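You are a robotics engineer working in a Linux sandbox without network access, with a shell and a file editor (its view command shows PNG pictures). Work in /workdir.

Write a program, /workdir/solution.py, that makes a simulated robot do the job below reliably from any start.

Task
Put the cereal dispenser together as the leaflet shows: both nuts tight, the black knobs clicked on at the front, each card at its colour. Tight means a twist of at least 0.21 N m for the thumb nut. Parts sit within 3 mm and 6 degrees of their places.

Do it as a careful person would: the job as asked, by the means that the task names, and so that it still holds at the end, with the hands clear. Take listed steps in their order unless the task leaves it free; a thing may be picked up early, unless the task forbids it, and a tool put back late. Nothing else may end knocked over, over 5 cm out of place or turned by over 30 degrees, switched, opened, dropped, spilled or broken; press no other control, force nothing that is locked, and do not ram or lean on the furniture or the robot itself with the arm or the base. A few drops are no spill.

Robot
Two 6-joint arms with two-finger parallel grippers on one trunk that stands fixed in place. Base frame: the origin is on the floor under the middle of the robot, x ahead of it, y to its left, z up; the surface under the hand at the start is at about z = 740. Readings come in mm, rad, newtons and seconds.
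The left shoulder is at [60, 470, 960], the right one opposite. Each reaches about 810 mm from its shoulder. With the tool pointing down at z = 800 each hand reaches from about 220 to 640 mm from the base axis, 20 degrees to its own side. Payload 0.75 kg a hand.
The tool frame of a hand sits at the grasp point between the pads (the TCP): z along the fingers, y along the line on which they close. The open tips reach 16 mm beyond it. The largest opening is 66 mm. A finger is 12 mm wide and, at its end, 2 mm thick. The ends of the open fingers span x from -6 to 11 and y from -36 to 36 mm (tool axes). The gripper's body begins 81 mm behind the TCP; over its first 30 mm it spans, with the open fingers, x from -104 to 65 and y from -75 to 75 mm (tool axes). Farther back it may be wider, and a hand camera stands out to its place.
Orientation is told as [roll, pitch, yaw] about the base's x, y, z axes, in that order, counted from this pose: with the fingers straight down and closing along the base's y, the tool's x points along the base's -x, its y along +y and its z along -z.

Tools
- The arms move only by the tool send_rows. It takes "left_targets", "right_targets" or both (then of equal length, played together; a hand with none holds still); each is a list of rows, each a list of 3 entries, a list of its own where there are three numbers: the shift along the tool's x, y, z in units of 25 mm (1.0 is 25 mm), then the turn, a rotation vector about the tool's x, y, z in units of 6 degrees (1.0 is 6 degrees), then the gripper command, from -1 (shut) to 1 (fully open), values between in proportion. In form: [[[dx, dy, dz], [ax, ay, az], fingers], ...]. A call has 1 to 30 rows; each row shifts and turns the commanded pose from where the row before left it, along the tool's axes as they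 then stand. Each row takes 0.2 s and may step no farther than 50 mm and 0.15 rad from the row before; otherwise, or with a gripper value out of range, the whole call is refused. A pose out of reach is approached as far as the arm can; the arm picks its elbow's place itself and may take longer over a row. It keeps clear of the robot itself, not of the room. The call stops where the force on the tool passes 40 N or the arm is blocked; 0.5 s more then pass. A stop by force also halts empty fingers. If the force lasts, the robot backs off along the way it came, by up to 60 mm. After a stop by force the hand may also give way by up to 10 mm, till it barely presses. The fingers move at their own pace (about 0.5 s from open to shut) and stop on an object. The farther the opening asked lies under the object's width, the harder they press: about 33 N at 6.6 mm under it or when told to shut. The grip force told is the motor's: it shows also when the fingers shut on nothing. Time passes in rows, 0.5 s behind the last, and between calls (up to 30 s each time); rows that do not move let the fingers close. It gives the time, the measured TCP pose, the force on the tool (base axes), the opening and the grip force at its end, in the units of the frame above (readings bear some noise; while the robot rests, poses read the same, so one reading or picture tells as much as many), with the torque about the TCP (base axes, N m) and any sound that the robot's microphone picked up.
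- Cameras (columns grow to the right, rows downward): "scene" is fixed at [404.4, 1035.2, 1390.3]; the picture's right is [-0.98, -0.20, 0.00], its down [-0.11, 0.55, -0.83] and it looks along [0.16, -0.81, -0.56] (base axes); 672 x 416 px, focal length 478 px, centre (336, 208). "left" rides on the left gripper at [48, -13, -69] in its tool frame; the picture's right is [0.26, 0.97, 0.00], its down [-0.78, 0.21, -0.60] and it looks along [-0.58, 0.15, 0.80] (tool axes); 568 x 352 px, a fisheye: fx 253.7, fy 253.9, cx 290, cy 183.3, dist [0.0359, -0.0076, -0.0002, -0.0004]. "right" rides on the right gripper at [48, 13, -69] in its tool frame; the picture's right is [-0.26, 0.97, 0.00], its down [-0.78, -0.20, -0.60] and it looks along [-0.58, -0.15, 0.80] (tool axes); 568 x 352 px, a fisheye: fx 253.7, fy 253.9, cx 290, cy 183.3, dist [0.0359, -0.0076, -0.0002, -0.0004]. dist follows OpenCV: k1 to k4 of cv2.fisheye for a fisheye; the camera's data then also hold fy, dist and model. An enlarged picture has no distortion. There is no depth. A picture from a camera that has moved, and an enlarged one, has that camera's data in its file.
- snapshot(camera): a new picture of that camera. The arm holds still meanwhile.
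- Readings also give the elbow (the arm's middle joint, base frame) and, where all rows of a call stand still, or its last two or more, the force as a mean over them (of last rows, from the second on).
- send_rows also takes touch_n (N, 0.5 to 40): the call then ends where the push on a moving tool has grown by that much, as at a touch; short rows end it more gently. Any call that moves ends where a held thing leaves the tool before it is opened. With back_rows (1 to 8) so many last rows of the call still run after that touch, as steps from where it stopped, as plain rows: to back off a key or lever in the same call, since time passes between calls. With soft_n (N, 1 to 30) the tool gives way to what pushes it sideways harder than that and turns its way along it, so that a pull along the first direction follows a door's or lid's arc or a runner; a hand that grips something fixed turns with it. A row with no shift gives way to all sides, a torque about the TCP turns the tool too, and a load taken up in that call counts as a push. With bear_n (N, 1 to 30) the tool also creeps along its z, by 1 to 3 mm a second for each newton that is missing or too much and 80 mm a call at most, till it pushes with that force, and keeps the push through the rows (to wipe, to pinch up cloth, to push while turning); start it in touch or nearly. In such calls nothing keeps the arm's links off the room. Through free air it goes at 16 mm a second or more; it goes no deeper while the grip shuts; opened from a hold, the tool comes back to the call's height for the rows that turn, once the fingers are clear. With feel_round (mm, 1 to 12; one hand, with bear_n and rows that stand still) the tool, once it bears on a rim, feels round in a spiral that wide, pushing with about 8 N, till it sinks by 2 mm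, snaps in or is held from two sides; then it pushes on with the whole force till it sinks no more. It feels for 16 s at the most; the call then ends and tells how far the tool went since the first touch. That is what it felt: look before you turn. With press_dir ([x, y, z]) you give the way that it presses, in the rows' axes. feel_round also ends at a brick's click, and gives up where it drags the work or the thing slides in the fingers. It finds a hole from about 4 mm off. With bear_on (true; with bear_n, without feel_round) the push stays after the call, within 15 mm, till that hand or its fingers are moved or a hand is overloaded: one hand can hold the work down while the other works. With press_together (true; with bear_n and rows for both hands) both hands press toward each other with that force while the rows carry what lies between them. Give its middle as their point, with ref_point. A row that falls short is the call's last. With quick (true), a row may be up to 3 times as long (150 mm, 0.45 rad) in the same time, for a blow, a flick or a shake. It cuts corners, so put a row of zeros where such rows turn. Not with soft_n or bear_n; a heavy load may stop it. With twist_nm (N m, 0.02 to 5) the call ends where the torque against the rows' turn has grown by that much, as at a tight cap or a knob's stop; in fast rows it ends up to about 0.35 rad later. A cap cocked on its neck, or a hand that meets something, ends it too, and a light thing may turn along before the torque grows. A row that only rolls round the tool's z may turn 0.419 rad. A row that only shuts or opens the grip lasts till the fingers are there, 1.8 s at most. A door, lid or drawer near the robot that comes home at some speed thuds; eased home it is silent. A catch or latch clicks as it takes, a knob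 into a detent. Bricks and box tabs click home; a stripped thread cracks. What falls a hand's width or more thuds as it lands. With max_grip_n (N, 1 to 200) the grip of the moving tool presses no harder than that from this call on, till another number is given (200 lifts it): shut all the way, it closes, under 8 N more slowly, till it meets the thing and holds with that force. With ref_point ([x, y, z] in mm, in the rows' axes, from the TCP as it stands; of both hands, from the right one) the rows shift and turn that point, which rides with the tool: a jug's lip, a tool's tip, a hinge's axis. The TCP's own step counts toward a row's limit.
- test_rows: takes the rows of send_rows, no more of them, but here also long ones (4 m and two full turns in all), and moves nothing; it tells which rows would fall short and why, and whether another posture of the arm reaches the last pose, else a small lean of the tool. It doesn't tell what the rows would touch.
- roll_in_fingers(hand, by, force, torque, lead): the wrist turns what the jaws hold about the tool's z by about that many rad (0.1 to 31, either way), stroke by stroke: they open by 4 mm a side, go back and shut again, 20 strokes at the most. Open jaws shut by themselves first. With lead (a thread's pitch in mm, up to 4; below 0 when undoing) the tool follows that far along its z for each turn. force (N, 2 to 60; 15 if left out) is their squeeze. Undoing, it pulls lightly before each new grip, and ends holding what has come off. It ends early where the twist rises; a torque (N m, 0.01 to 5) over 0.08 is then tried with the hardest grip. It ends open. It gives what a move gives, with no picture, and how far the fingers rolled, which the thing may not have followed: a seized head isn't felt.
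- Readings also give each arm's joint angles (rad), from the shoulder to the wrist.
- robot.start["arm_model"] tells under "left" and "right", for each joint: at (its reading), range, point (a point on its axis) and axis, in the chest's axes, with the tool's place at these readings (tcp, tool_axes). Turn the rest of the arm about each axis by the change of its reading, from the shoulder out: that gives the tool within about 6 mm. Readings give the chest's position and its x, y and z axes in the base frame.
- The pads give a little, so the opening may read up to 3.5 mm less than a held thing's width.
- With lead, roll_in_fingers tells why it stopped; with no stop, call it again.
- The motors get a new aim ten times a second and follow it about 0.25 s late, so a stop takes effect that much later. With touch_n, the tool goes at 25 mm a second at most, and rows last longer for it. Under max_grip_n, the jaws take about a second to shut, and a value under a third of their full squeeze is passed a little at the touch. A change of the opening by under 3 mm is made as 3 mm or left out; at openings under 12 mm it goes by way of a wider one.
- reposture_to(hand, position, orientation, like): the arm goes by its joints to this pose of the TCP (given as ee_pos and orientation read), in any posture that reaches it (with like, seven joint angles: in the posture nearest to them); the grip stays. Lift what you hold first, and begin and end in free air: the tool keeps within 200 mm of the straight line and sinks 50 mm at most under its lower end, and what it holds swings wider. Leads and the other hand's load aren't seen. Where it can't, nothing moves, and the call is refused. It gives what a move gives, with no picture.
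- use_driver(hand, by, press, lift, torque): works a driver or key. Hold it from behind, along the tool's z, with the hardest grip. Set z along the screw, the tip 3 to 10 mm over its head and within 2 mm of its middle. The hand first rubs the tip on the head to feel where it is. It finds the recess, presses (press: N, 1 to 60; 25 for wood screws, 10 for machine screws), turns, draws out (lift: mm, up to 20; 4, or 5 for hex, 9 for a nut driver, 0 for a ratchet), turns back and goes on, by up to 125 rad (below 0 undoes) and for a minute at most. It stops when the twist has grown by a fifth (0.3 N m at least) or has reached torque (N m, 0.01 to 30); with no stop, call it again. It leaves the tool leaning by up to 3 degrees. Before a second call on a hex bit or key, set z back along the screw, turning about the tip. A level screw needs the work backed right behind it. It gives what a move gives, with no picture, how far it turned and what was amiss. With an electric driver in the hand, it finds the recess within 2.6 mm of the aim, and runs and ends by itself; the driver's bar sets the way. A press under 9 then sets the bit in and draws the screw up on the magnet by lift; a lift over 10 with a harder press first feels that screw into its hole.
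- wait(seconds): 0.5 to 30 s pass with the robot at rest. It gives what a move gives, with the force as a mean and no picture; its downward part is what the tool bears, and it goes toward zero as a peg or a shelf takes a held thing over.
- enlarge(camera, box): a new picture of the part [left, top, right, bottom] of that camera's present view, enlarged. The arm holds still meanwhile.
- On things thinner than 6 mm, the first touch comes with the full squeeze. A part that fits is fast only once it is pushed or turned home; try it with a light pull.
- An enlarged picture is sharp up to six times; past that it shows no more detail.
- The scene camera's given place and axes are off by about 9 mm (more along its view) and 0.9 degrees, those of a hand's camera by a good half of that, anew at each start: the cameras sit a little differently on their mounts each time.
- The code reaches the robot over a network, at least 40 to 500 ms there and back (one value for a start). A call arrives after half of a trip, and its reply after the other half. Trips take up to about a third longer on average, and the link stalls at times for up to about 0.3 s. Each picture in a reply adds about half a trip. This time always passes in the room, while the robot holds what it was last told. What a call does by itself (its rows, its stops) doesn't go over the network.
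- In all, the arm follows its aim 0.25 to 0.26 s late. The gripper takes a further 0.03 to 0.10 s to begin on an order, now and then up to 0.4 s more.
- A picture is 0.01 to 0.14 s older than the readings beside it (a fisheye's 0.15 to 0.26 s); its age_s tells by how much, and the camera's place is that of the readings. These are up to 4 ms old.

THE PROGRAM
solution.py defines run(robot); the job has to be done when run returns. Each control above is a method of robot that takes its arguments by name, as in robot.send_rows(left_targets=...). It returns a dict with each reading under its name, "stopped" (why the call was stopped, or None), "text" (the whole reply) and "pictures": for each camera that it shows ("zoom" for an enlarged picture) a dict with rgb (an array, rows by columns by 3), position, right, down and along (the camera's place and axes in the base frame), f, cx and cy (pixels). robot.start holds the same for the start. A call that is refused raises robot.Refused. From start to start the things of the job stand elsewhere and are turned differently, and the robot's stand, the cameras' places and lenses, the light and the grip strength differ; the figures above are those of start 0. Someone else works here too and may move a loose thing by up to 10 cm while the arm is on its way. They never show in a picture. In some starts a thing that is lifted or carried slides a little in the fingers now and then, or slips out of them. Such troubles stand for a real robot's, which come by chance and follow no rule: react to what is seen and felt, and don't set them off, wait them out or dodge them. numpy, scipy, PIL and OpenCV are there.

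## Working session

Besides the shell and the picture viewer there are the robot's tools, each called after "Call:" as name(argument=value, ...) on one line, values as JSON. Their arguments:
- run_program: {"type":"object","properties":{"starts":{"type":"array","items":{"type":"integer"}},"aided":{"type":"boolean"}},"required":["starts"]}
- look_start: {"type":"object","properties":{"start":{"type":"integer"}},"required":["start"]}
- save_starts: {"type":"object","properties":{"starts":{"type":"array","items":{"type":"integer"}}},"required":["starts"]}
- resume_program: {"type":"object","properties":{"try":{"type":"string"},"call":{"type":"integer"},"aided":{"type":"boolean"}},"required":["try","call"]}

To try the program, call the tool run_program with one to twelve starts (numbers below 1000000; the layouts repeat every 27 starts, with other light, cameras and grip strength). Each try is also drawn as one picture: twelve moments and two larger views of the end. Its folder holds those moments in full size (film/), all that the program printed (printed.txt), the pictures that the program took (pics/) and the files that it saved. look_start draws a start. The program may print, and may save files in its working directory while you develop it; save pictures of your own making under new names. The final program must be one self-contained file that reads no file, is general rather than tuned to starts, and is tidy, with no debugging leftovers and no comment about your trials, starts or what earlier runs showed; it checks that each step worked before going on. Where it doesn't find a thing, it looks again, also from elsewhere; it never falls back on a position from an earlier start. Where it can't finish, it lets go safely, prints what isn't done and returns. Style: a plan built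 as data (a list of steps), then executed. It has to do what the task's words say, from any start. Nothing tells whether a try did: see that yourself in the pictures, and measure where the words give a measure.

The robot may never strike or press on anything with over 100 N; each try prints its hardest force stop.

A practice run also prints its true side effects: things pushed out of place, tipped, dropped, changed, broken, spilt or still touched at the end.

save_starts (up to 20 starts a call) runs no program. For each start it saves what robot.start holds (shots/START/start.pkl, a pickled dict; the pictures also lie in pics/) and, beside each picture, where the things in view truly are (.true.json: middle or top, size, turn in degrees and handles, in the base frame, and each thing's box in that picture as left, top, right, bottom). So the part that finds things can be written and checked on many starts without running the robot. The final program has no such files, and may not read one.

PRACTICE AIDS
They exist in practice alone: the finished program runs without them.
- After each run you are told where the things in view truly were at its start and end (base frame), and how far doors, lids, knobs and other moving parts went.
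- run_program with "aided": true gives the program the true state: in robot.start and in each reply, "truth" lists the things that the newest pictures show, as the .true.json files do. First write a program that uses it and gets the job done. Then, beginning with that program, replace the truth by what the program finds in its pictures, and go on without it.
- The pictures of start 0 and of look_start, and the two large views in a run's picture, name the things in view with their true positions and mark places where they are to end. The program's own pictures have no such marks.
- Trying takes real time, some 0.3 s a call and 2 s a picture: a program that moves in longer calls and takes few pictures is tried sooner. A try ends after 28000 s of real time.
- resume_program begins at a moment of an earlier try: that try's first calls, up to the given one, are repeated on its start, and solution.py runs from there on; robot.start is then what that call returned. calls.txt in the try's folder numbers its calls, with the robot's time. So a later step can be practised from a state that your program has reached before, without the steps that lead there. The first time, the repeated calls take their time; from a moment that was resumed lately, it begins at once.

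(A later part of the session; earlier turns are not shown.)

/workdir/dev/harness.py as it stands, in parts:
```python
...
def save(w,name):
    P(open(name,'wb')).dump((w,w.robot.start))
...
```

Call:
run_program(starts=[108,109,110,111,112,113,114,115,116,117,118,119])

```text
start 108: the program ran to its end; ended at 1726 s after 1127 calls; force stops 0; side effects: none; picture: runs/052_start108/film.png
truly, at the start (base frame, mm): cereal stand middle [657.0, 136.0, 806.0], turned 164.0 degrees; crumb pan middle [319.0, 144.0, 749.0], turned -85.0 degrees; bridge board middle [441.0, 114.0, 746.0], turned -94.0 degrees; cereal chute middle [493.0, 314.0, 782.0], turned -77.0 degrees; paddle wheel middle [368.0, 357.0, 760.0], turned -81.0 degrees; cereal hopper middle [617.0, 316.0, 789.0], turned -171.0 degrees; hopper lid middle [597.0, 456.0, 756.0], turned 24.0 degrees; cereal chute middle [480.0, -99.0, 782.0], turned -95.0 degrees; paddle wheel middle [333.0, -96.0, 760.0], turned -52.0 degrees; cereal hopper middle [594.0, -62.0, 789.0], turned 121.0 degrees; hopper lid middle [742.0, -230.0, 756.0], turned 96.0 degrees; name card middle [390.0, -282.0, 766.0], turned -95.0 degrees; name card middle [438.0, -286.0, 766.0], turned -95.0 degrees; thumb nut middle [382.0, 292.0, 747.0], turned -89.0 degrees; wheel knob middle [480.0, 453.0, 751.0], turned 130.0 degrees; thumb nut middle [309.0, -15.0, 747.0], turned -59.0 degrees
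truly, at the end (base frame, mm): cereal stand middle [438.0, 8.0, 806.0], turned -89.0 degrees; crumb pan middle [459.0, 7.0, 756.0], turned -89.0 degrees; bridge board middle [459.0, 7.0, 851.0], turned 90.0 degrees; cereal chute middle [459.0, 65.0, 875.0], turned -90.0 degrees; paddle wheel middle [451.0, 65.0, 888.0], turned -90.0 degrees; cereal hopper middle [617.0, 316.0, 789.0], turned -171.0 degrees; hopper lid middle [597.0, 456.0, 756.0], turned 24.0 degrees; cereal chute middle [460.0, -51.0, 875.0], turned -89.0 degrees; paddle wheel middle [450.0, -51.0, 888.0], turned -89.0 degrees; cereal hopper middle [614.0, -287.0, 787.0], turned 66.0 degrees; hopper lid middle [742.0, -230.0, 756.0], turned 96.0 degrees; name card middle [383.0, 66.0, 769.0], turned -89.0 degrees; name card middle [385.0, -50.0, 769.0], turned -90.0 degrees; thumb nut middle [457.0, 133.0, 864.0], turned -106.0 degrees; wheel knob middle [413.0, -51.0, 888.0], turned 91.0 degrees; thumb nut middle [459.0, -117.0, 864.0], turned -94.0 degrees
A thumb nut is tight with 0.28 N m.
A thumb nut is tight with 0.32 N m.
first hopper on its chute: the right arm stopped: stopped in row 7 (right hand): the held thing left the tool; the commanded pose is now the measured one
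first hopper on its chute: the hopper has shifted in the fingers
first hopper on its chute: the right arm stopped: stopped in row 8 (right hand): the held thing left the tool; the commanded pose is now the measured one
first hopper on its chute: no grip serves to right the hopper
first hopper on its chute: no grip serves to right the hopper
first hopper on its chute: no grip serves to right the hopper
first hopper on its chute: no grip serves to right the hopper
first hopper on its chute: no grip serves to right the hopper
first hopper on its chute: no grip serves to right the hopper
first hopper on its chute: no grip serves to right the hopper
first hopper on its chute: no grip serves to right the hopper
first hopper on its chute: no grip serves to right the hopper
Not done: first hopper on its chute; second hopper on its chute; first lid on its hopper; second lid on its hopper; last look, with the hands clear

start 109: the program ran to its end; ended at 1547 s after 1048 calls; force stops 0; side effects: none; picture: runs/052_start109/film.png
truly, at the start (base frame, mm): cereal stand middle [535.0, -70.0, 806.0], turned -90.0 degrees; crumb pan middle [315.0, -88.0, 749.0], turned -87.0 degrees; bridge board middle [402.0, -104.0, 746.0], turned -88.0 degrees; cereal chute middle [596.0, 130.0, 782.0], turned -129.0 degrees; paddle wheel middle [330.0, 159.0, 760.0], turned -59.0 degrees; cereal hopper middle [681.0, -62.0, 789.0], turned 23.0 degrees; hopper lid middle [584.0, 302.0, 756.0], turned 178.0 degrees; cereal chute middle [317.0, -362.0, 782.0], turned -164.0 degrees; paddle wheel middle [381.0, -285.0, 760.0], turned -90.0 degrees; cereal hopper middle [713.0, -240.0, 789.0], turned -66.0 degrees; hopper lid middle [616.0, -441.0, 756.0],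 turned 59.0 degrees; name card middle [461.0, -515.0, 766.0], turned -84.0 degrees; name card middle [509.0, -510.0, 766.0], turned -84.0 degrees; thumb nut middle [310.0, 70.0, 747.0], turned -59.0 degrees; wheel knob middle [447.0, 188.0, 751.0], turned 15.0 degrees; thumb nut middle [292.0, -241.0, 747.0], turned -90.0 degrees
truly, at the end (base frame, mm): cereal stand middle [424.0, -2.0, 806.0], turned -89.0 degrees; crumb pan middle [445.0, -2.0, 756.0], turned -88.0 degrees; bridge board middle [445.0, -1.0, 851.0], turned -89.0 degrees; cereal chute middle [444.0, 57.0, 875.0], turned -89.0 degrees; paddle wheel middle [436.0, 57.0, 888.0], turned -89.0 degrees; cereal hopper middle [446.0, -58.0, 958.0], turned 91.0 degrees; hopper lid middle [444.0, 58.0, 1016.0], turned -179.0 degrees; cereal chute middle [445.0, -59.0, 875.0], turned 91.0 degrees; paddle wheel middle [437.0, -59.0, 888.0], turned -89.0 degrees; cereal hopper middle [444.0, 58.0, 958.0], turned 1.0 degrees; hopper lid middle [447.0, -58.0, 1016.0], turned 91.0 degrees; name card middle [369.0, 56.0, 769.0], turned -89.0 degrees; name card middle [372.0, -60.0, 769.0], turned -89.0 degrees; thumb nut middle [442.0, 124.0, 864.0], turned -64.0 degrees; wheel knob middle [400.0, -60.0, 888.0], turned -89.0 degrees; thumb nut middle [447.0, -126.0, 864.0], turned -93.0 degrees
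bridge on the posts: the bridge has been moved
A thumb nut is tight with 0.38 N m.
A thumb nut is tight with 0.29 N m.
first wheel in its chute: the wheel stands the other way round
The cereal dispenser is put together.

start 110: the program ran to its end; ended at 1720 s after 1194 calls; force stops 0; side effects: none; picture: runs/052_start110/film.png
truly, at the start (base frame, mm): cereal stand middle [473.0, -111.0, 806.0], turned -91.0 degrees; crumb pan middle [266.0, -140.0, 749.0], turned -97.0 degrees; bridge board middle [361.0, -120.0, 746.0], turned -90.0 degrees; cereal chute middle [625.0, -101.0, 782.0], turned 92.0 degrees; paddle wheel middle [311.0, 129.0, 760.0], turned -91.0 degrees; cereal hopper middle [503.0, 147.0, 789.0], turned -31.0 degrees; hopper lid middle [394.0, 380.0, 756.0], turned 67.0 degrees; cereal chute middle [483.0, -318.0, 782.0], turned 59.0 degrees; paddle wheel middle [317.0, -355.0, 760.0], turned -98.0 degrees; cereal hopper middle [620.0, -346.0, 789.0], turned 38.0 degrees; hopper lid middle [545.0, -496.0, 756.0], turned -167.0 degrees; name card middle [312.0, -493.0, 766.0], turned -94.0 degrees; name card middle [360.0, -497.0, 766.0], turned -94.0 degrees; thumb nut middle [258.0, 38.0, 747.0], turned -87.0 degrees; wheel knob middle [398.0, 135.0, 751.0], turned -6.0 degrees; thumb nut middle [287.0, -279.0, 747.0], turned 13.0 degrees
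truly, at the end (base frame, mm): cereal stand middle [430.0, -8.0, 806.0], turned -90.0 degrees; crumb pan middle [448.0, -6.0, 756.0], turned -90.0 degrees; bridge board middle [450.0, -7.0, 851.0], turned -90.0 degrees; cereal chute middle [450.0, 50.0, 875.0], turned 91.0 degrees; paddle wheel middle [440.0, 50.0, 888.0], turned -89.0 degrees; cereal hopper middle [450.0, 50.0, 958.0], turned -89.0 degrees; hopper lid middle [450.0, 49.0, 1016.0], turned 91.0 degrees; cereal chute middle [451.0, -65.0, 875.0], turned 90.0 degrees; paddle wheel middle [441.0, -65.0, 888.0], turned -90.0 degrees; cereal hopper middle [451.0, -66.0, 958.0], turned 90.0 degrees; hopper lid middle [452.0, -65.0, 1016.0], turned -90.0 degrees; name card middle [376.0, 50.0, 769.0], turned -90.0 degrees; name card middle [376.0, -66.0, 769.0], turned -90.0 degrees; thumb nut middle [450.0, 117.0, 864.0], turned -65.0 degrees; wheel knob middle [404.0, -65.0, 888.0], turned -90.0 degrees; thumb nut middle [450.0, -133.0, 864.0], turned 10.0 degrees
A thumb nut is tight with 0.29 N m.
A thumb nut is tight with 0.40 N m.
first hopper on its chute: the hopper has been moved
The cereal dispenser is put together.

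start 111: the program ran to its end; ended at 1718 s after 1164 calls; force stops 0; side effects: none; picture: runs/052_start111/film.png
truly, at the start (base frame, mm): cereal stand middle [621.0, -137.0, 806.0], turned 176.0 degrees; crumb pan middle [313.0, -86.0, 749.0], turned -84.0 degrees; bridge board middle [410.0, -100.0, 746.0], turned -95.0 degrees; cereal chute middle [336.0, 237.0, 782.0], turned 100.0 degrees; paddle wheel middle [397.0, 131.0, 760.0], turned -118.0 degrees; cereal hopper middle [529.0, 137.0, 789.0], turned -120.0 degrees; hopper lid middle [484.0, 384.0, 756.0], turned -15.0 degrees; cereal chute middle [519.0, -269.0, 782.0], turned 49.0 degrees; paddle wheel middle [384.0, -328.0, 760.0], turned -95.0 degrees; cereal hopper middle [690.0, -310.0, 789.0], turned -73.0 degrees; hopper lid middle [592.0, -519.0, 756.0], turned 136.0 degrees; name card middle [344.0, -462.0, 766.0], turned -64.0 degrees; name card middle [387.0, -441.0, 766.0], turned -64.0 degrees; thumb nut middle [324.0, 53.0, 747.0], turned -95.0 degrees; wheel knob middle [460.0, 242.0, 751.0], turned -132.0 degrees; thumb nut middle [306.0, -260.0, 747.0], turned 66.0 degrees
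truly, at the end (base frame, mm): cereal stand middle [428.0, -8.0, 806.0], turned -90.0 degrees; crumb pan middle [449.0, -10.0, 756.0], turned -90.0 degrees; bridge board middle [448.0, -8.0, 851.0], turned -90.0 degrees; cereal chute middle [449.0, 49.0, 875.0], turned 90.0 degrees; paddle wheel middle [441.0, 50.0, 888.0], turned -90.0 degrees; cereal hopper middle [449.0, 50.0, 958.0], turned -90.0 degrees; hopper lid middle [449.0, 50.0, 1016.0], turned 0.0 degrees; cereal chute middle [449.0, -66.0, 875.0], turned 89.0 degrees; paddle wheel middle [440.0, -66.0, 888.0], turned -91.0 degrees; cereal hopper middle [449.0, -66.0, 958.0], turned -1.0 degrees; hopper lid middle [449.0, -65.0, 1016.0], turned 179.0 degrees; name card middle [374.0, 50.0, 769.0], turned -90.0 degrees; name card middle [374.0, -66.0, 769.0], turned -90.0 degrees; thumb nut middle [448.0, 117.0, 864.0], turned -2.0 degrees; wheel knob middle [402.0, -65.0, 888.0], turned 89.0 degrees; thumb nut middle [448.0, -133.0, 864.0], turned 68.0 degrees
A thumb nut is tight with 0.29 N m.
A thumb nut is tight with 0.34 N m.
The cereal dispenser is put together.

start 112: the program ran to its end; ended at 1770 s after 1229 calls; force stops 0; side effects: none; picture: runs/052_start112/film.png
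truly, at the start (base frame, mm): cereal stand middle [574.0, -85.0, 806.0], turned 1.0 degrees; crumb pan middle [280.0, -130.0, 749.0], turned -90.0 degrees; bridge board middle [368.0, -138.0, 746.0], turned -84.0 degrees; cereal chute middle [450.0, 75.0, 782.0], turned 126.0 degrees; paddle wheel middle [325.0, 91.0, 760.0], turned -85.0 degrees; cereal hopper middle [579.0, 57.0, 789.0], turned -90.0 degrees; hopper lid middle [546.0, 227.0, 756.0], turned 75.0 degrees; cereal chute middle [356.0, -628.0, 782.0], turned 34.0 degrees; paddle wheel middle [331.0, -338.0, 760.0], turned -98.0 degrees; cereal hopper middle [531.0, -363.0, 789.0], turned -147.0 degrees; hopper lid middle [570.0, -574.0, 756.0], turned -167.0 degrees; name card middle [295.0, -485.0, 766.0], turned -75.0 degrees; name card middle [341.0, -473.0, 766.0], turned -75.0 degrees; thumb nut middle [282.0, 157.0, 747.0], turned -113.0 degrees; wheel knob middle [386.0, 174.0, 751.0], turned -70.0 degrees; thumb nut middle [244.0, -273.0, 747.0], turned -104.0 degrees
truly, at the end (base frame, mm): cereal stand middle [429.0, -11.0, 806.0], turned -89.0 degrees; crumb pan middle [449.0, -11.0, 756.0], turned 92.0 degrees; bridge board middle [450.0, -9.0, 851.0], turned -89.0 degrees; cereal chute middle [449.0, 49.0, 875.0], turned 91.0 degrees; paddle wheel middle [440.0, 49.0, 888.0], turned -89.0 degrees; cereal hopper middle [449.0, 48.0, 958.0], turned -89.0 degrees; hopper lid middle [449.0, 49.0, 1016.0], turned 91.0 degrees; cereal chute middle [451.0, -68.0, 875.0], turned 91.0 degrees; paddle wheel middle [442.0, -68.0, 888.0], turned -89.0 degrees; cereal hopper middle [452.0, -68.0, 958.0], turned -179.0 degrees; hopper lid middle [452.0, -68.0, 1016.0], turned -89.0 degrees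; name card middle [374.0, 46.0, 769.0], turned -89.0 degrees; name card middle [376.0, -69.0, 769.0], turned -89.0 degrees; thumb nut middle [447.0, 115.0, 864.0], turned -112.0 degrees; wheel knob middle [405.0, -69.0, 888.0], turned -89.0 degrees; thumb nut middle [451.0, -135.0, 864.0], turned -139.0 degrees
crumb pan in its recess: the pan sits badly in the fingers
A thumb nut is tight with 0.32 N m.
A thumb nut is tight with 0.37 N m.
The cereal dispenser is put together.

start 113: the program ran to its end; ended at 1949 s after 1219 calls; force stops 0; side effects: none; picture: runs/052_start113/film.png
truly, at the start (base frame, mm): cereal stand middle [567.0, -26.0, 806.0], turned 24.0 degrees; crumb pan middle [255.0, -65.0, 749.0], turned -91.0 degrees; bridge board middle [350.0, -53.0, 746.0], turned -85.0 degrees; cereal chute middle [324.0, 300.0, 782.0], turned 169.0 degrees; paddle wheel middle [347.0, 145.0, 760.0], turned -88.0 degrees; cereal hopper middle [526.0, 172.0, 789.0], turned -71.0 degrees; hopper lid middle [506.0, 399.0, 756.0], turned -41.0 degrees; cereal chute middle [327.0, -309.0, 782.0], turned 107.0 degrees; paddle wheel middle [330.0, -235.0, 760.0], turned -90.0 degrees; cereal hopper middle [544.0, -229.0, 789.0], turned -113.0 degrees; hopper lid middle [597.0, -387.0, 756.0], turned -146.0 degrees; name card middle [414.0, -407.0, 766.0], turned -106.0 degrees; name card middle [460.0, -421.0, 766.0], turned -106.0 degrees; thumb nut middle [259.0, 112.0, 747.0], turned -81.0 degrees; wheel knob middle [427.0, 231.0, 751.0], turned -80.0 degrees; thumb nut middle [247.0, -285.0, 747.0], turned 89.0 degrees
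truly, at the end (base frame, mm): cereal stand middle [421.0, -14.0, 806.0], turned -94.0 degrees; crumb pan middle [440.0, -16.0, 756.0], turned -93.0 degrees; bridge board middle [441.0, -16.0, 851.0], turned -94.0 degrees; cereal chute middle [445.0, 42.0, 875.0], turned -93.0 degrees; paddle wheel middle [436.0, 42.0, 888.0], turned -93.0 degrees; cereal hopper middle [444.0, 41.0, 958.0], turned -93.0 degrees; hopper lid middle [444.0, 41.0, 1016.0], turned -3.0 degrees; cereal chute middle [437.0, -74.0, 875.0], turned 86.0 degrees; paddle wheel middle [428.0, -74.0, 888.0], turned -94.0 degrees; cereal hopper middle [438.0, -74.0, 958.0], turned -94.0 degrees; hopper lid middle [438.0, -74.0, 1016.0], turned -94.0 degrees; name card middle [370.0, 47.0, 769.0], turned -94.0 degrees; name card middle [363.0, -68.0, 769.0], turned -94.0 degrees; thumb nut middle [448.0, 110.0, 864.0], turned -66.0 degrees; wheel knob middle [391.0, -71.0, 888.0], turned -94.0 degrees; thumb nut middle [433.0, -140.0, 864.0], turned -169.0 degrees
A thumb nut is tight with 0.29 N m.
A thumb nut is tight with 0.40 N m.
The cereal dispenser is put together.

start 114: the program ran to its end; ended at 1584 s after 1109 calls; force stops 0; side effects: none; picture: runs/052_start114/film.png
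truly, at the start (base frame, mm): cereal stand middle [594.0, -126.0, 806.0], turned -29.0 degrees; crumb pan middle [280.0, -107.0, 749.0], turned -90.0 degrees; bridge board middle [371.0, -132.0, 746.0], turned -97.0 degrees; cereal chute middle [302.0, 231.0, 782.0], turned -179.0 degrees; paddle wheel middle [347.0, 114.0, 760.0], turned -98.0 degrees; cereal hopper middle [581.0, 89.0, 789.0], turned 108.0 degrees; hopper lid middle [557.0, 269.0, 756.0], turned -110.0 degrees; cereal chute middle [441.0, -330.0, 782.0], turned -105.0 degrees; paddle wheel middle [318.0, -351.0, 760.0], turned -106.0 degrees; cereal hopper middle [609.0, -371.0, 789.0], turned -82.0 degrees; hopper lid middle [566.0, -542.0, 756.0], turned 97.0 degrees; name card middle [312.0, -477.0, 766.0], turned -86.0 degrees; name card middle [360.0, -473.0, 766.0], turned -86.0 degrees; thumb nut middle [253.0, 85.0, 747.0], turned 97.0 degrees; wheel knob middle [458.0, 102.0, 751.0], turned -65.0 degrees; thumb nut middle [288.0, -265.0, 747.0], turned -82.0 degrees
truly, at the end (base frame, mm): cereal stand middle [426.0, -6.0, 806.0], turned -87.0 degrees; crumb pan middle [446.0, -6.0, 756.0], turned -87.0 degrees; bridge board middle [445.0, -5.0, 851.0], turned -87.0 degrees; cereal chute middle [442.0, 53.0, 875.0], turned -87.0 degrees; paddle wheel middle [434.0, 52.0, 888.0], turned -87.0 degrees; cereal hopper middle [442.0, 53.0, 958.0], turned 93.0 degrees; hopper lid middle [443.0, 52.0, 1016.0], turned -87.0 degrees; cereal chute middle [449.0, -62.0, 875.0], turned -87.0 degrees; paddle wheel middle [440.0, -62.0, 888.0], turned -87.0 degrees; cereal hopper middle [448.0, -63.0, 958.0], turned -87.0 degrees; hopper lid middle [449.0, -62.0, 1016.0], turned -177.0 degrees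; name card middle [369.0, 49.0, 769.0], turned -87.0 degrees; name card middle [375.0, -66.0, 769.0], turned -87.0 degrees; thumb nut middle [439.0, 120.0, 864.0], turned 132.0 degrees; wheel knob middle [403.0, -64.0, 888.0], turned -87.0 degrees; thumb nut middle [453.0, -129.0, 864.0], turned -64.0 degrees
A thumb nut is tight with 0.29 N m.
A thumb nut is tight with 0.40 N m.
The cereal dispenser is put together.

start 115: the program ran to its end; ended at 1786 s after 1120 calls; force stops 0; side effects: none; picture: runs/052_start115/film.png
truly, at the start (base frame, mm): cereal stand middle [486.0, 124.0, 806.0], turned -87.0 degrees; crumb pan middle [284.0, 95.0, 749.0], turned -92.0 degrees; bridge board middle [361.0, 80.0, 746.0], turned -90.0 degrees; cereal chute middle [491.0, 362.0, 782.0], turned 146.0 degrees; paddle wheel middle [341.0, 282.0, 760.0], turned -91.0 degrees; cereal hopper middle [637.0, 115.0, 789.0], turned 12.0 degrees; hopper lid middle [578.0, 478.0, 756.0], turned -90.0 degrees; cereal chute middle [461.0, -115.0, 782.0], turned -94.0 degrees; paddle wheel middle [359.0, -117.0, 760.0], turned -88.0 degrees; cereal hopper middle [564.0, -120.0, 789.0], turned -81.0 degrees; hopper lid middle [529.0, -301.0, 756.0], turned -111.0 degrees; name card middle [369.0, -338.0, 766.0], turned -125.0 degrees; name card middle [408.0, -366.0, 766.0], turned -125.0 degrees; thumb nut middle [251.0, 242.0, 747.0], turned -120.0 degrees; wheel knob middle [397.0, 397.0, 751.0], turned 73.0 degrees; thumb nut middle [250.0, -57.0, 747.0], turned -86.0 degrees
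truly, at the end (base frame, mm): cereal stand middle [421.0, 16.0, 806.0], turned -92.0 degrees; crumb pan middle [441.0, 14.0, 757.0], turned -93.0 degrees; bridge board middle [441.0, 15.0, 851.0], turned 88.0 degrees; cereal chute middle [444.0, 73.0, 875.0], turned 87.0 degrees; paddle wheel middle [435.0, 73.0, 888.0], turned -93.0 degrees; cereal hopper middle [445.0, 72.0, 958.0], turned -3.0 degrees; hopper lid middle [444.0, 71.0, 1016.0], turned -93.0 degrees; cereal chute middle [439.0, -43.0, 875.0], turned -92.0 degrees; paddle wheel middle [430.0, -42.0, 888.0], turned -92.0 degrees; cereal hopper middle [439.0, -43.0, 958.0], turned -92.0 degrees; hopper lid middle [440.0, -43.0, 1016.0], turned -2.0 degrees; name card middle [369.0, 76.0, 769.0], turned -92.0 degrees; name card middle [365.0, -41.0, 769.0], turned -92.0 degrees; thumb nut middle [446.0, 140.0, 864.0], turned -101.0 degrees; wheel knob middle [393.0, -41.0, 888.0], turned -92.0 degrees; thumb nut middle [436.0, -110.0, 864.0], turned -128.0 degrees
A thumb nut is tight with 0.35 N m.
A thumb nut is tight with 0.36 N m.
The cereal dispenser is put together.

start 116: the program ran to its end; ended at 1329 s after 808 calls; force stops 0; side effects: none; picture: runs/052_start116/film.png
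truly, at the start (base frame, mm): cereal stand middle [573.0, -50.0, 806.0], turned -86.0 degrees; crumb pan middle [312.0, -59.0, 749.0], turned -83.0 degrees; bridge board middle [418.0, -104.0, 746.0], turned -96.0 degrees; cereal chute middle [338.0, 222.0, 782.0], turned 165.0 degrees; paddle wheel middle [427.0, 102.0, 760.0], turned -75.0 degrees; cereal hopper middle [569.0, 184.0, 789.0], turned -4.0 degrees; hopper lid middle [485.0, 370.0, 756.0], turned 141.0 degrees; cereal chute middle [542.0, -318.0, 782.0], turned 88.0 degrees; paddle wheel middle [378.0, -297.0, 760.0], turned -102.0 degrees; cereal hopper middle [649.0, -290.0, 789.0], turned 159.0 degrees; hopper lid middle [684.0, -454.0, 756.0], turned 98.0 degrees; name card middle [472.0, -424.0, 766.0], turned -94.0 degrees; name card middle [520.0, -427.0, 766.0], turned -94.0 degrees; thumb nut middle [325.0, 80.0, 747.0], turned -82.0 degrees; wheel knob middle [459.0, 201.0, 751.0], turned 60.0 degrees; thumb nut middle [320.0, -212.0, 747.0], turned -104.0 degrees
truly, at the end (base frame, mm): cereal stand middle [430.0, -1.0, 806.0], turned -89.0 degrees; crumb pan middle [451.0, -1.0, 756.0], turned -89.0 degrees; bridge board middle [450.0, -1.0, 851.0], turned 91.0 degrees; cereal chute middle [449.0, 56.0, 875.0], turned -89.0 degrees; paddle wheel middle [338.0, 349.0, 760.0], turned -180.0 degrees; cereal hopper middle [578.0, 264.0, 789.0], turned -15.0 degrees; hopper lid middle [315.0, 241.0, 756.0], turned 90.0 degrees; cereal chute middle [450.0, -60.0, 875.0], turned 91.0 degrees; paddle wheel middle [459.0, -320.0, 760.0], turned -15.0 degrees; cereal hopper middle [649.0, -290.0, 789.0], turned 159.0 degrees; hopper lid middle [684.0, -454.0, 756.0], turned 98.0 degrees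; name card middle [375.0, 56.0, 769.0], turned -89.0 degrees; name card middle [377.0, -59.0, 769.0], turned -89.0 degrees; thumb nut middle [448.0, 124.0, 864.0], turned 8.0 degrees; wheel knob middle [459.0, 201.0, 751.0], turned 60.0 degrees; thumb nut middle [452.0, -126.0, 864.0], turned -125.0 degrees
A thumb nut is tight with 0.32 N m.
A thumb nut is tight with 0.38 N m.
first wheel in its chute: the wheel stands the other way round
first wheel in its chute: the wheel stands the other way round
first wheel in its chute: the wheel stands the other way round
first wheel in its chute: the wheel stands the other way round
first wheel in its chute: the wheel stands the other way round
first wheel in its chute: the wheel stands the other way round
first wheel in its chute: the wheel stands the other way round
first wheel in its chute: the wheel stands the other way round
first wheel in its chute: the wheel stands the other way round
first wheel in its chute: the wheel stands the other way round
first wheel in its chute: the wheel stands the other way round
first wheel in its chute: the wheel stands the other way round
Not done: first wheel in its chute; second wheel in its chute; first knob clicked on; second knob clicked on; first hopper on its chute; second hopper on its chute; first lid on its hopper; second lid on its hopper; last look, with the hands clear

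start 117: the program ran to its end; ended at 2459 s after 1129 calls; force stops 0; side effects: none; picture: runs/052_start117/film.png
truly, at the start (base frame, mm): cereal stand middle [622.0, -99.0, 806.0], turned -178.0 degrees; crumb pan middle [305.0, -14.0, 749.0], turned -90.0 degrees; bridge board middle [405.0, 11.0, 746.0], turned -91.0 degrees; cereal chute middle [390.0, 280.0, 782.0], turned 176.0 degrees; paddle wheel middle [339.0, 207.0, 760.0], turned -93.0 degrees; cereal hopper middle [570.0, 158.0, 789.0], turned 148.0 degrees; hopper lid middle [527.0, 431.0, 756.0], turned 159.0 degrees; cereal chute middle [477.0, -527.0, 782.0], turned -20.0 degrees; paddle wheel middle [364.0, -238.0, 760.0], turned -79.0 degrees; cereal hopper middle [557.0, -245.0, 789.0], turned 177.0 degrees; hopper lid middle [635.0, -431.0, 756.0], turned 159.0 degrees; name card middle [323.0, -357.0, 766.0], turned -83.0 degrees; name card middle [371.0, -351.0, 766.0], turned -83.0 degrees; thumb nut middle [316.0, 130.0, 747.0], turned -99.0 degrees; wheel knob middle [467.0, 206.0, 751.0], turned 4.0 degrees; thumb nut middle [367.0, -167.0, 747.0], turned -27.0 degrees
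truly, at the end (base frame, mm): cereal stand middle [421.0, 1.0, 806.0], turned -91.0 degrees; crumb pan middle [440.0, 0.0, 756.0], turned 89.0 degrees; bridge board middle [441.0, 0.0, 851.0], turned -91.0 degrees; cereal chute middle [390.0, 280.0, 782.0], turned 176.0 degrees; paddle wheel middle [339.0, 207.0, 760.0], turned -93.0 degrees; cereal hopper middle [284.0, 301.0, 789.0], turned 90.0 degrees; hopper lid middle [527.0, 431.0, 756.0], turned 159.0 degrees; cereal chute middle [477.0, -527.0, 782.0], turned -20.0 degrees; paddle wheel middle [364.0, -238.0, 760.0], turned -79.0 degrees; cereal hopper middle [557.0, -245.0, 789.0], turned 177.0 degrees; hopper lid middle [635.0, -431.0, 756.0], turned 159.0 degrees; name card middle [368.0, 60.0, 769.0], turned -91.0 degrees; name card middle [366.0, -55.0, 769.0], turned -91.0 degrees; thumb nut middle [362.0, 123.0, 773.0], turned 122.0 degrees; wheel knob middle [467.0, 206.0, 751.0], turned 4.0 degrees; thumb nut middle [438.0, -124.0, 872.0], turned -46.0 degrees
second thumb nut on its stud: the left arm stopped: stopped in row 10 (left hand): the held thing left the tool; the commanded pose is now the measured one
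second thumb nut on its stud: the nut was not found again
second thumb nut on its stud: the nut was not found again
second thumb nut on its stud: the nut was not found again
second thumb nut on its stud: the nut was not found again
second thumb nut on its stud: the nut was not found again
second thumb nut on its stud: the nut was not found again
second thumb nut on its stud: the nut was not found again
second thumb nut on its stud: the nut was not found again
second thumb nut on its stud: the nut was not found again
second thumb nut on its stud: the nut was not found again
second thumb nut on its stud: the nut was not found again
Not done: second thumb nut on its stud; left thumb nut tight; right thumb nut tight; first chute in the bridge; second chute in the bridge; first wheel in its chute; second wheel in its chute; first knob clicked on; second knob clicked on; first hopper on its chute; second hopper on its chute; first lid on its hopper; second lid on its hopper; last look, with the hands clear

start 118: the program ran to its end; ended at 1654 s after 1144 calls; force stops 0; side effects: none; picture: runs/052_start118/film.png
truly, at the start (base frame, mm): cereal stand middle [605.0, -141.0, 806.0], turned -26.0 degrees; crumb pan middle [286.0, -121.0, 749.0], turned -91.0 degrees; bridge board middle [393.0, -121.0, 746.0], turned -90.0 degrees; cereal chute middle [430.0, 91.0, 782.0], turned -61.0 degrees; paddle wheel middle [327.0, 79.0, 760.0], turned -87.0 degrees; cereal hopper middle [557.0, 87.0, 789.0], turned -93.0 degrees; hopper lid middle [316.0, 188.0, 756.0], turned -91.0 degrees; cereal chute middle [300.0, -411.0, 782.0], turned 157.0 degrees; paddle wheel middle [332.0, -324.0, 760.0], turned -92.0 degrees; cereal hopper middle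 [626.0, -359.0, 789.0], turned -90.0 degrees; hopper lid middle [463.0, -543.0, 756.0], turned -141.0 degrees; name card middle [478.0, -385.0, 766.0], turned -112.0 degrees; name card middle [523.0, -403.0, 766.0], turned -112.0 degrees; thumb nut middle [250.0, 23.0, 747.0], turned -85.0 degrees; wheel knob middle [502.0, 178.0, 751.0], turned -99.0 degrees; thumb nut middle [249.0, -272.0, 747.0], turned -24.0 degrees
truly, at the end (base frame, mm): cereal stand middle [415.0, 8.0, 806.0], turned -88.0 degrees; crumb pan middle [436.0, 7.0, 756.0], turned -88.0 degrees; bridge board middle [434.0, 9.0, 851.0], turned -88.0 degrees; cereal chute middle [433.0, 67.0, 875.0], turned 92.0 degrees; paddle wheel middle [425.0, 67.0, 888.0], turned -88.0 degrees; cereal hopper middle [432.0, 67.0, 958.0], turned -178.0 degrees; hopper lid middle [432.0, 66.0, 1016.0], turned 2.0 degrees; cereal chute middle [437.0, -48.0, 875.0], turned 92.0 degrees; paddle wheel middle [427.0, -48.0, 888.0], turned -88.0 degrees; cereal hopper middle [437.0, -48.0, 958.0], turned -89.0 degrees; hopper lid middle [438.0, -49.0, 1016.0], turned 1.0 degrees; name card middle [359.0, 65.0, 769.0], turned -88.0 degrees; name card middle [363.0, -52.0, 769.0], turned -89.0 degrees; thumb nut middle [431.0, 133.0, 864.0], turned -76.0 degrees; wheel knob middle [390.0, -50.0, 888.0], turned 92.0 degrees; thumb nut middle [439.0, -116.0, 864.0], turned -65.0 degrees
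stand within reach: the lid has been moved
A thumb nut is tight with 0.30 N m.
A thumb nut is tight with 0.39 N m.
second wheel in its chute: the wheel stands the other way round
The cereal dispenser is put together.

start 119: the program ran to its end; ended at 1998 s after 1182 calls; force stops 0; side effects: none; picture: runs/052_start119/film.png
truly, at the start (base frame, mm): cereal stand middle [644.0, -172.0, 806.0], turned -22.0 degrees; crumb pan middle [314.0, -181.0, 749.0], turned -88.0 degrees; bridge board middle [424.0, -150.0, 746.0], turned -90.0 degrees; cereal chute middle [473.0, 48.0, 782.0], turned -99.0 degrees; paddle wheel middle [371.0, 85.0, 760.0], turned -60.0 degrees; cereal hopper middle [603.0, 99.0, 789.0], turned -18.0 degrees; hopper lid middle [600.0, 255.0, 756.0], turned 135.0 degrees; cereal chute middle [320.0, -474.0, 782.0], turned 74.0 degrees; paddle wheel middle [344.0, -391.0, 760.0], turned -92.0 degrees; cereal hopper middle [628.0, -422.0, 789.0], turned -62.0 degrees; hopper lid middle [691.0, -586.0, 756.0], turned -127.0 degrees; name card middle [457.0, -441.0, 766.0], turned -93.0 degrees; name card middle [505.0, -444.0, 766.0], turned -93.0 degrees; thumb nut middle [301.0, -31.0, 747.0], turned -9.0 degrees; wheel knob middle [487.0, 148.0, 751.0], turned -85.0 degrees; thumb nut middle [317.0, -325.0, 747.0], turned -117.0 degrees
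truly, at the end (base frame, mm): cereal stand middle [426.0, -2.0, 806.0], turned -90.0 degrees; crumb pan middle [447.0, -2.0, 756.0], turned -90.0 degrees; bridge board middle [445.0, -3.0, 851.0], turned 90.0 degrees; cereal chute middle [445.0, 55.0, 875.0], turned -90.0 degrees; paddle wheel middle [437.0, 55.0, 888.0], turned -90.0 degrees; cereal hopper middle [445.0, 55.0, 958.0], turned 0.0 degrees; hopper lid middle [446.0, 54.0, 1016.0], turned 90.0 degrees; cereal chute middle [446.0, -61.0, 875.0], turned 90.0 degrees; paddle wheel middle [438.0, -61.0, 888.0], turned -89.0 degrees; cereal hopper middle [447.0, -60.0, 958.0], turned 0.0 degrees; hopper lid middle [447.0, -60.0, 1016.0], turned -90.0 degrees; name card middle [371.0, 55.0, 769.0], turned -90.0 degrees; name card middle [373.0, -61.0, 769.0], turned -90.0 degrees; thumb nut middle [445.0, 123.0, 864.0], turned 22.0 degrees; wheel knob middle [401.0, -61.0, 888.0], turned -89.0 degrees; thumb nut middle [447.0, -127.0, 864.0], turned -127.0 degrees
A thumb nut is tight with 0.29 N m.
A thumb nut is tight with 0.33 N m.
The cereal dispenser is put together.
```

```bash
cd /workdir && wc -l src/*.py && ls dev && grep -n "^def \|^class " src/[g-z]_*.py | sed 's/src\///' | cut -c1-130
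```

```text
   132 src/a_geometry.py
   138 src/b_shapes.py
   235 src/c_parts.py
   266 src/d_vision.py
   317 src/e_arm.py
   189 src/f_world.py
   187 src/g_room.py
   419 src/h_looks.py
   274 src/i_grips.py
   371 src/j_moves.py
   177 src/k_stand.py
    79 src/l_nuts.py
   134 src/m_knobs.py
   209 src/n_steps.py
  3127 total
KEEP
__pycache__
base.py
build.py
calib.pkl
calib.py
calib2.py
droptest.py
ed.py
fake.py
fakefrom.py
fall
fd.py
fd2.py
fing.py
fing2.py
fing3.py
fing4.py
fkfit.py
fv.py
harness.py
hy.py
hy2.py
lay.py
lg
lib.py
lowered.py
m8.py
m8b.py
m8c.py
m8d.py
meas.py
measure.py
mv1.py
mv2.py
nutdrop.py
panev.py
panev2.py
panev3.py
panev4.py
panfit.py
pecks.py
pmodels.py
post.py
q1.py
rect.py
remodel.py
s12.py
show.py
sl
slid.py
slid2.py
stub.py
t1.py
t2.py
t3.py
t4.py
t5.py
t6.py
t7.py
tr
v8.py
vf.py
g_room.py:9:class Trouble(Exception):
g_room.py:13:class Grid:
g_room.py:32:class Room:
g_room.py:92:def rising(arm, q, height):
g_room.py:108:def route(w, arm, goal, width, leeway=LEEWAY):
g_room.py:132:def parked(arm):
g_room.py:136:def move(arm, path, speed, **how):
g_room.py:145:def travel(w, arm, T, opening=None, leeway=LEEWAY):
g_room.py:171:def make_room(w, arm, path):
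g_room.py:178:def slide(arm, T, speed=60.0, **how):
g_room.py:183:def gazing(arm, eye, point):
h_looks.py:16:def snap(w, arm=None):
h_looks.py:21:def zoom(w, arm, point, radius):
h_looks.py:36:def panorama(w):
h_looks.py:53:def gauge_mount(w, arm):
h_looks.py:64:def judge(w, views, kind, T, but=(), slack=3.0):
h_looks.py:77:def right_way_round(views, kind, T, others):
h_looks.py:88:def taken_up(w, kind, T, but=()):
h_looks.py:95:def candidates(w, floor, kind, count, but=()):
h_looks.py:107:def discover(w, views, kinds, least, cell):
h_looks.py:121:def discover_leaflet(w, views):
h_looks.py:134:def spot_bridge(view):
h_looks.py:147:def register(w, view):
h_looks.py:159:def survey_look(w, arm, middle, look, opening=WIDE):
h_looks.py:171:def find_bearings(w, arm):
h_looks.py:188:def recalibrate(w, views):
h_looks.py:199:def survey(w):
h_looks.py:237:def surely_table(w):
h_looks.py:245:def unpack_rack(w):
h_looks.py:256:def observe(w, things, point, radius, cameras, **effort):
h_looks.py:265:def locate(w, thing, views, **effort):
h_looks.py:294:def steady(w, arm, but):
h_looks.py:304:def watch(w, arm, point, busy=None):
h_looks.py:319:def gaze_at(w, point, turn):
h_looks.py:331:def around(point, reach):
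h_looks.py:336:def postures_seen(w, thing, views, point):
h_looks.py:360:def close_views(w, point, radius, turn):
h_looks.py:366:def search_round(w, near):
h_looks.py:375:def standing_finds(w, thing, near):
h_looks.py:384:def fallen_finds(w, thing, near):
h_looks.py:407:def find_again(w, thing, fallen=False):
i_grips.py:14:class Grip:
i_grips.py:24:def pinches(kind, point, yaws, width, opening, tilts=TILTS, skews=(0,), cost=0.0, pad=PAD):
i_grips.py:36:def wall_pinches(kind, half, z, offsets, cost):
i_grips.py:41:def toppled_grips(kind):
i_grips.py:55:def grips(kind):
i_grips.py:79:class Seat:
i_grips.py:106:def strain(arm, poses, room=None, opening=WIDE):
i_grips.py:120:def taking(arm, T, grip, room=None):
i_grips.py:126:def putting(arm, seat, grip, room=None):
i_grips.py:132:def cheapest(ways):
i_grips.py:137:def supposing(thing, T):
i_grips.py:146:def dislike(thing, arm, grip):
i_grips.py:152:def each_hold(w, thing, gone=()):
i_grips.py:161:def holds(w, thing):
i_grips.py:165:def easy_holds(w, thing):
i_grips.py:170:def can_take(w, thing, gone=()):
i_grips.py:174:def loose_near(w, thing, within):
i_grips.py:181:def seating_ways(w, thing, ways, seat):
i_grips.py:192:def free_places(w, thing, keep_out, lesser):
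i_grips.py:217:def hinders(w, thing, T, gone):
i_grips.py:229:def way_aside(w, thing, ways, keep_out=(), onward=None, lesser=()):
i_grips.py:261:def way_toward(w, thing, ways, seat):
i_grips.py:266:def righting(kind, ways):
j_moves.py:8:class Moved(Trouble):
j_moves.py:12:def make_sure_of(w, thing):
j_moves.py:21:def pad_pose(arm):
j_moves.py:25:def approach(w, arm, thing, grip):
j_moves.py:59:def holding(arm, grip):
j_moves.py:63:def take(w, arm, thing, grip):
j_moves.py:78:def check_hold(w, arm, cameras, also=(), point=None, radius=None):
j_moves.py:94:def believe_seated(w, thing, T):
j_moves.py:99:def let_go(w, arm, seat):
j_moves.py:115:def set_down(w, arm, spot):
j_moves.py:127:def offset(thing, seat):
j_moves.py:134:def check_fit(w, arm, seat, cameras):
j_moves.py:147:def holding_at(thing, seat, out, aside=(0, 0)):
j_moves.py:152:def line_up(w, arm, seat, cameras, out):
j_moves.py:163:def sink(arm, seat):
j_moves.py:176:def push_in(arm, seat, aside, till):
j_moves.py:190:def is_seated(thing, seat, short=0.0):
j_moves.py:196:def poise(arm, seat, spot):
j_moves.py:203:def fingers_fit(arm, seat, out):
j_moves.py:209:def peck(w, arm, seat, cameras):
j_moves.py:230:def bring_over(w, arm, seat):
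j_moves.py:238:def confirm(w, arm, thing, cameras):
j_moves.py:264:def insert(w, arm, seat):
j_moves.py:273:def free_up(w, thing, keep_out=()):
j_moves.py:286:def set_aside(w, thing, keep_out, spared=()):
j_moves.py:311:def empty_hands(w, but=None):
j_moves.py:321:def turn_up(w, thing):
j_moves.py:343:def set_upright(w, thing):
j_moves.py:352:def fetch(w, thing, seat):
k_stand.py:10:def post_of(states, k):
k_stand.py:15:def trailing(states, k, goals, steps):
k_stand.py:25:def from_home(states):
k_stand.py:29:class Obstacles:
k_stand.py:49:def frees(w, stand, state, things):
k_stand.py:55:def plan_drags(w, stand, fixed, ruled_out, hemmed=()):
k_stand.py:100:def way_to_drag(w, stand, k, states, gone=()):
k_stand.py:117:def make_way(w, stand, k, states, swept):
k_stand.py:127:def drag(w, stand, arm, grip, path):
k_stand.py:154:def bring_stand(w):
l_nuts.py:10:def round_nut(nut, yaw):
l_nuts.py:16:def take_hold(w, arm, nut):
l_nuts.py:34:def stroke(arm, nut, felt):
l_nuts.py:54:def tighten(w, nut):
m_knobs.py:9:def slip_on(w, arm, seat, cameras):
m_knobs.py:26:def draw_off(arm, seat):
m_knobs.py:30:def backed_off(T, seat, by):
m_knobs.py:35:def propping(room, seat):
m_knobs.py:49:def clear_behind(w, seat):
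m_knobs.py:61:def prop(w, arm, seat):
m_knobs.py:78:def press_together(w, pushes):
m_knobs.py:108:def press_home(w, arm, seat):
m_knobs.py:118:def click_on(w, arm, seat):
n_steps.py:8:def seated(w, kind, side):
n_steps.py:15:def seat_for(w, kind, side):
n_steps.py:33:def next_part(w, kind):
n_steps.py:55:def fit_part(w, kind):
n_steps.py:59:def fit_knob(w):
n_steps.py:65:def tighten_nut(w, side):
n_steps.py:69:def shades(w, things, points):
n_steps.py:86:def match_cards(w):
n_steps.py:98:def fit_card(w, side):
n_steps.py:102:def clear_hands(w):
n_steps.py:107:def look_over(w):
n_steps.py:124:def recover(w, trouble):
n_steps.py:148:class Step:
n_steps.py:154:def both(name, action):
n_steps.py:158:def two(name, action, *details):
n_steps.py:180:def perform(w, step):
n_steps.py:196:def give_up(w):
n_steps.py:202:def run(robot):
```

```bash
cd /workdir && python3 - <<'E'
from PIL import Image
W=Image.new('RGB',(1280,1200))
for i,s in enumerate((108,116,117)):
    im=Image.open(f'runs/052_start{s}/film.png').convert('RGB')
    W.paste(im.crop((0,600,1280,1000)),(0,400*i))
W.save('/tmp/f.png')
E
```

```text
(no output)
```

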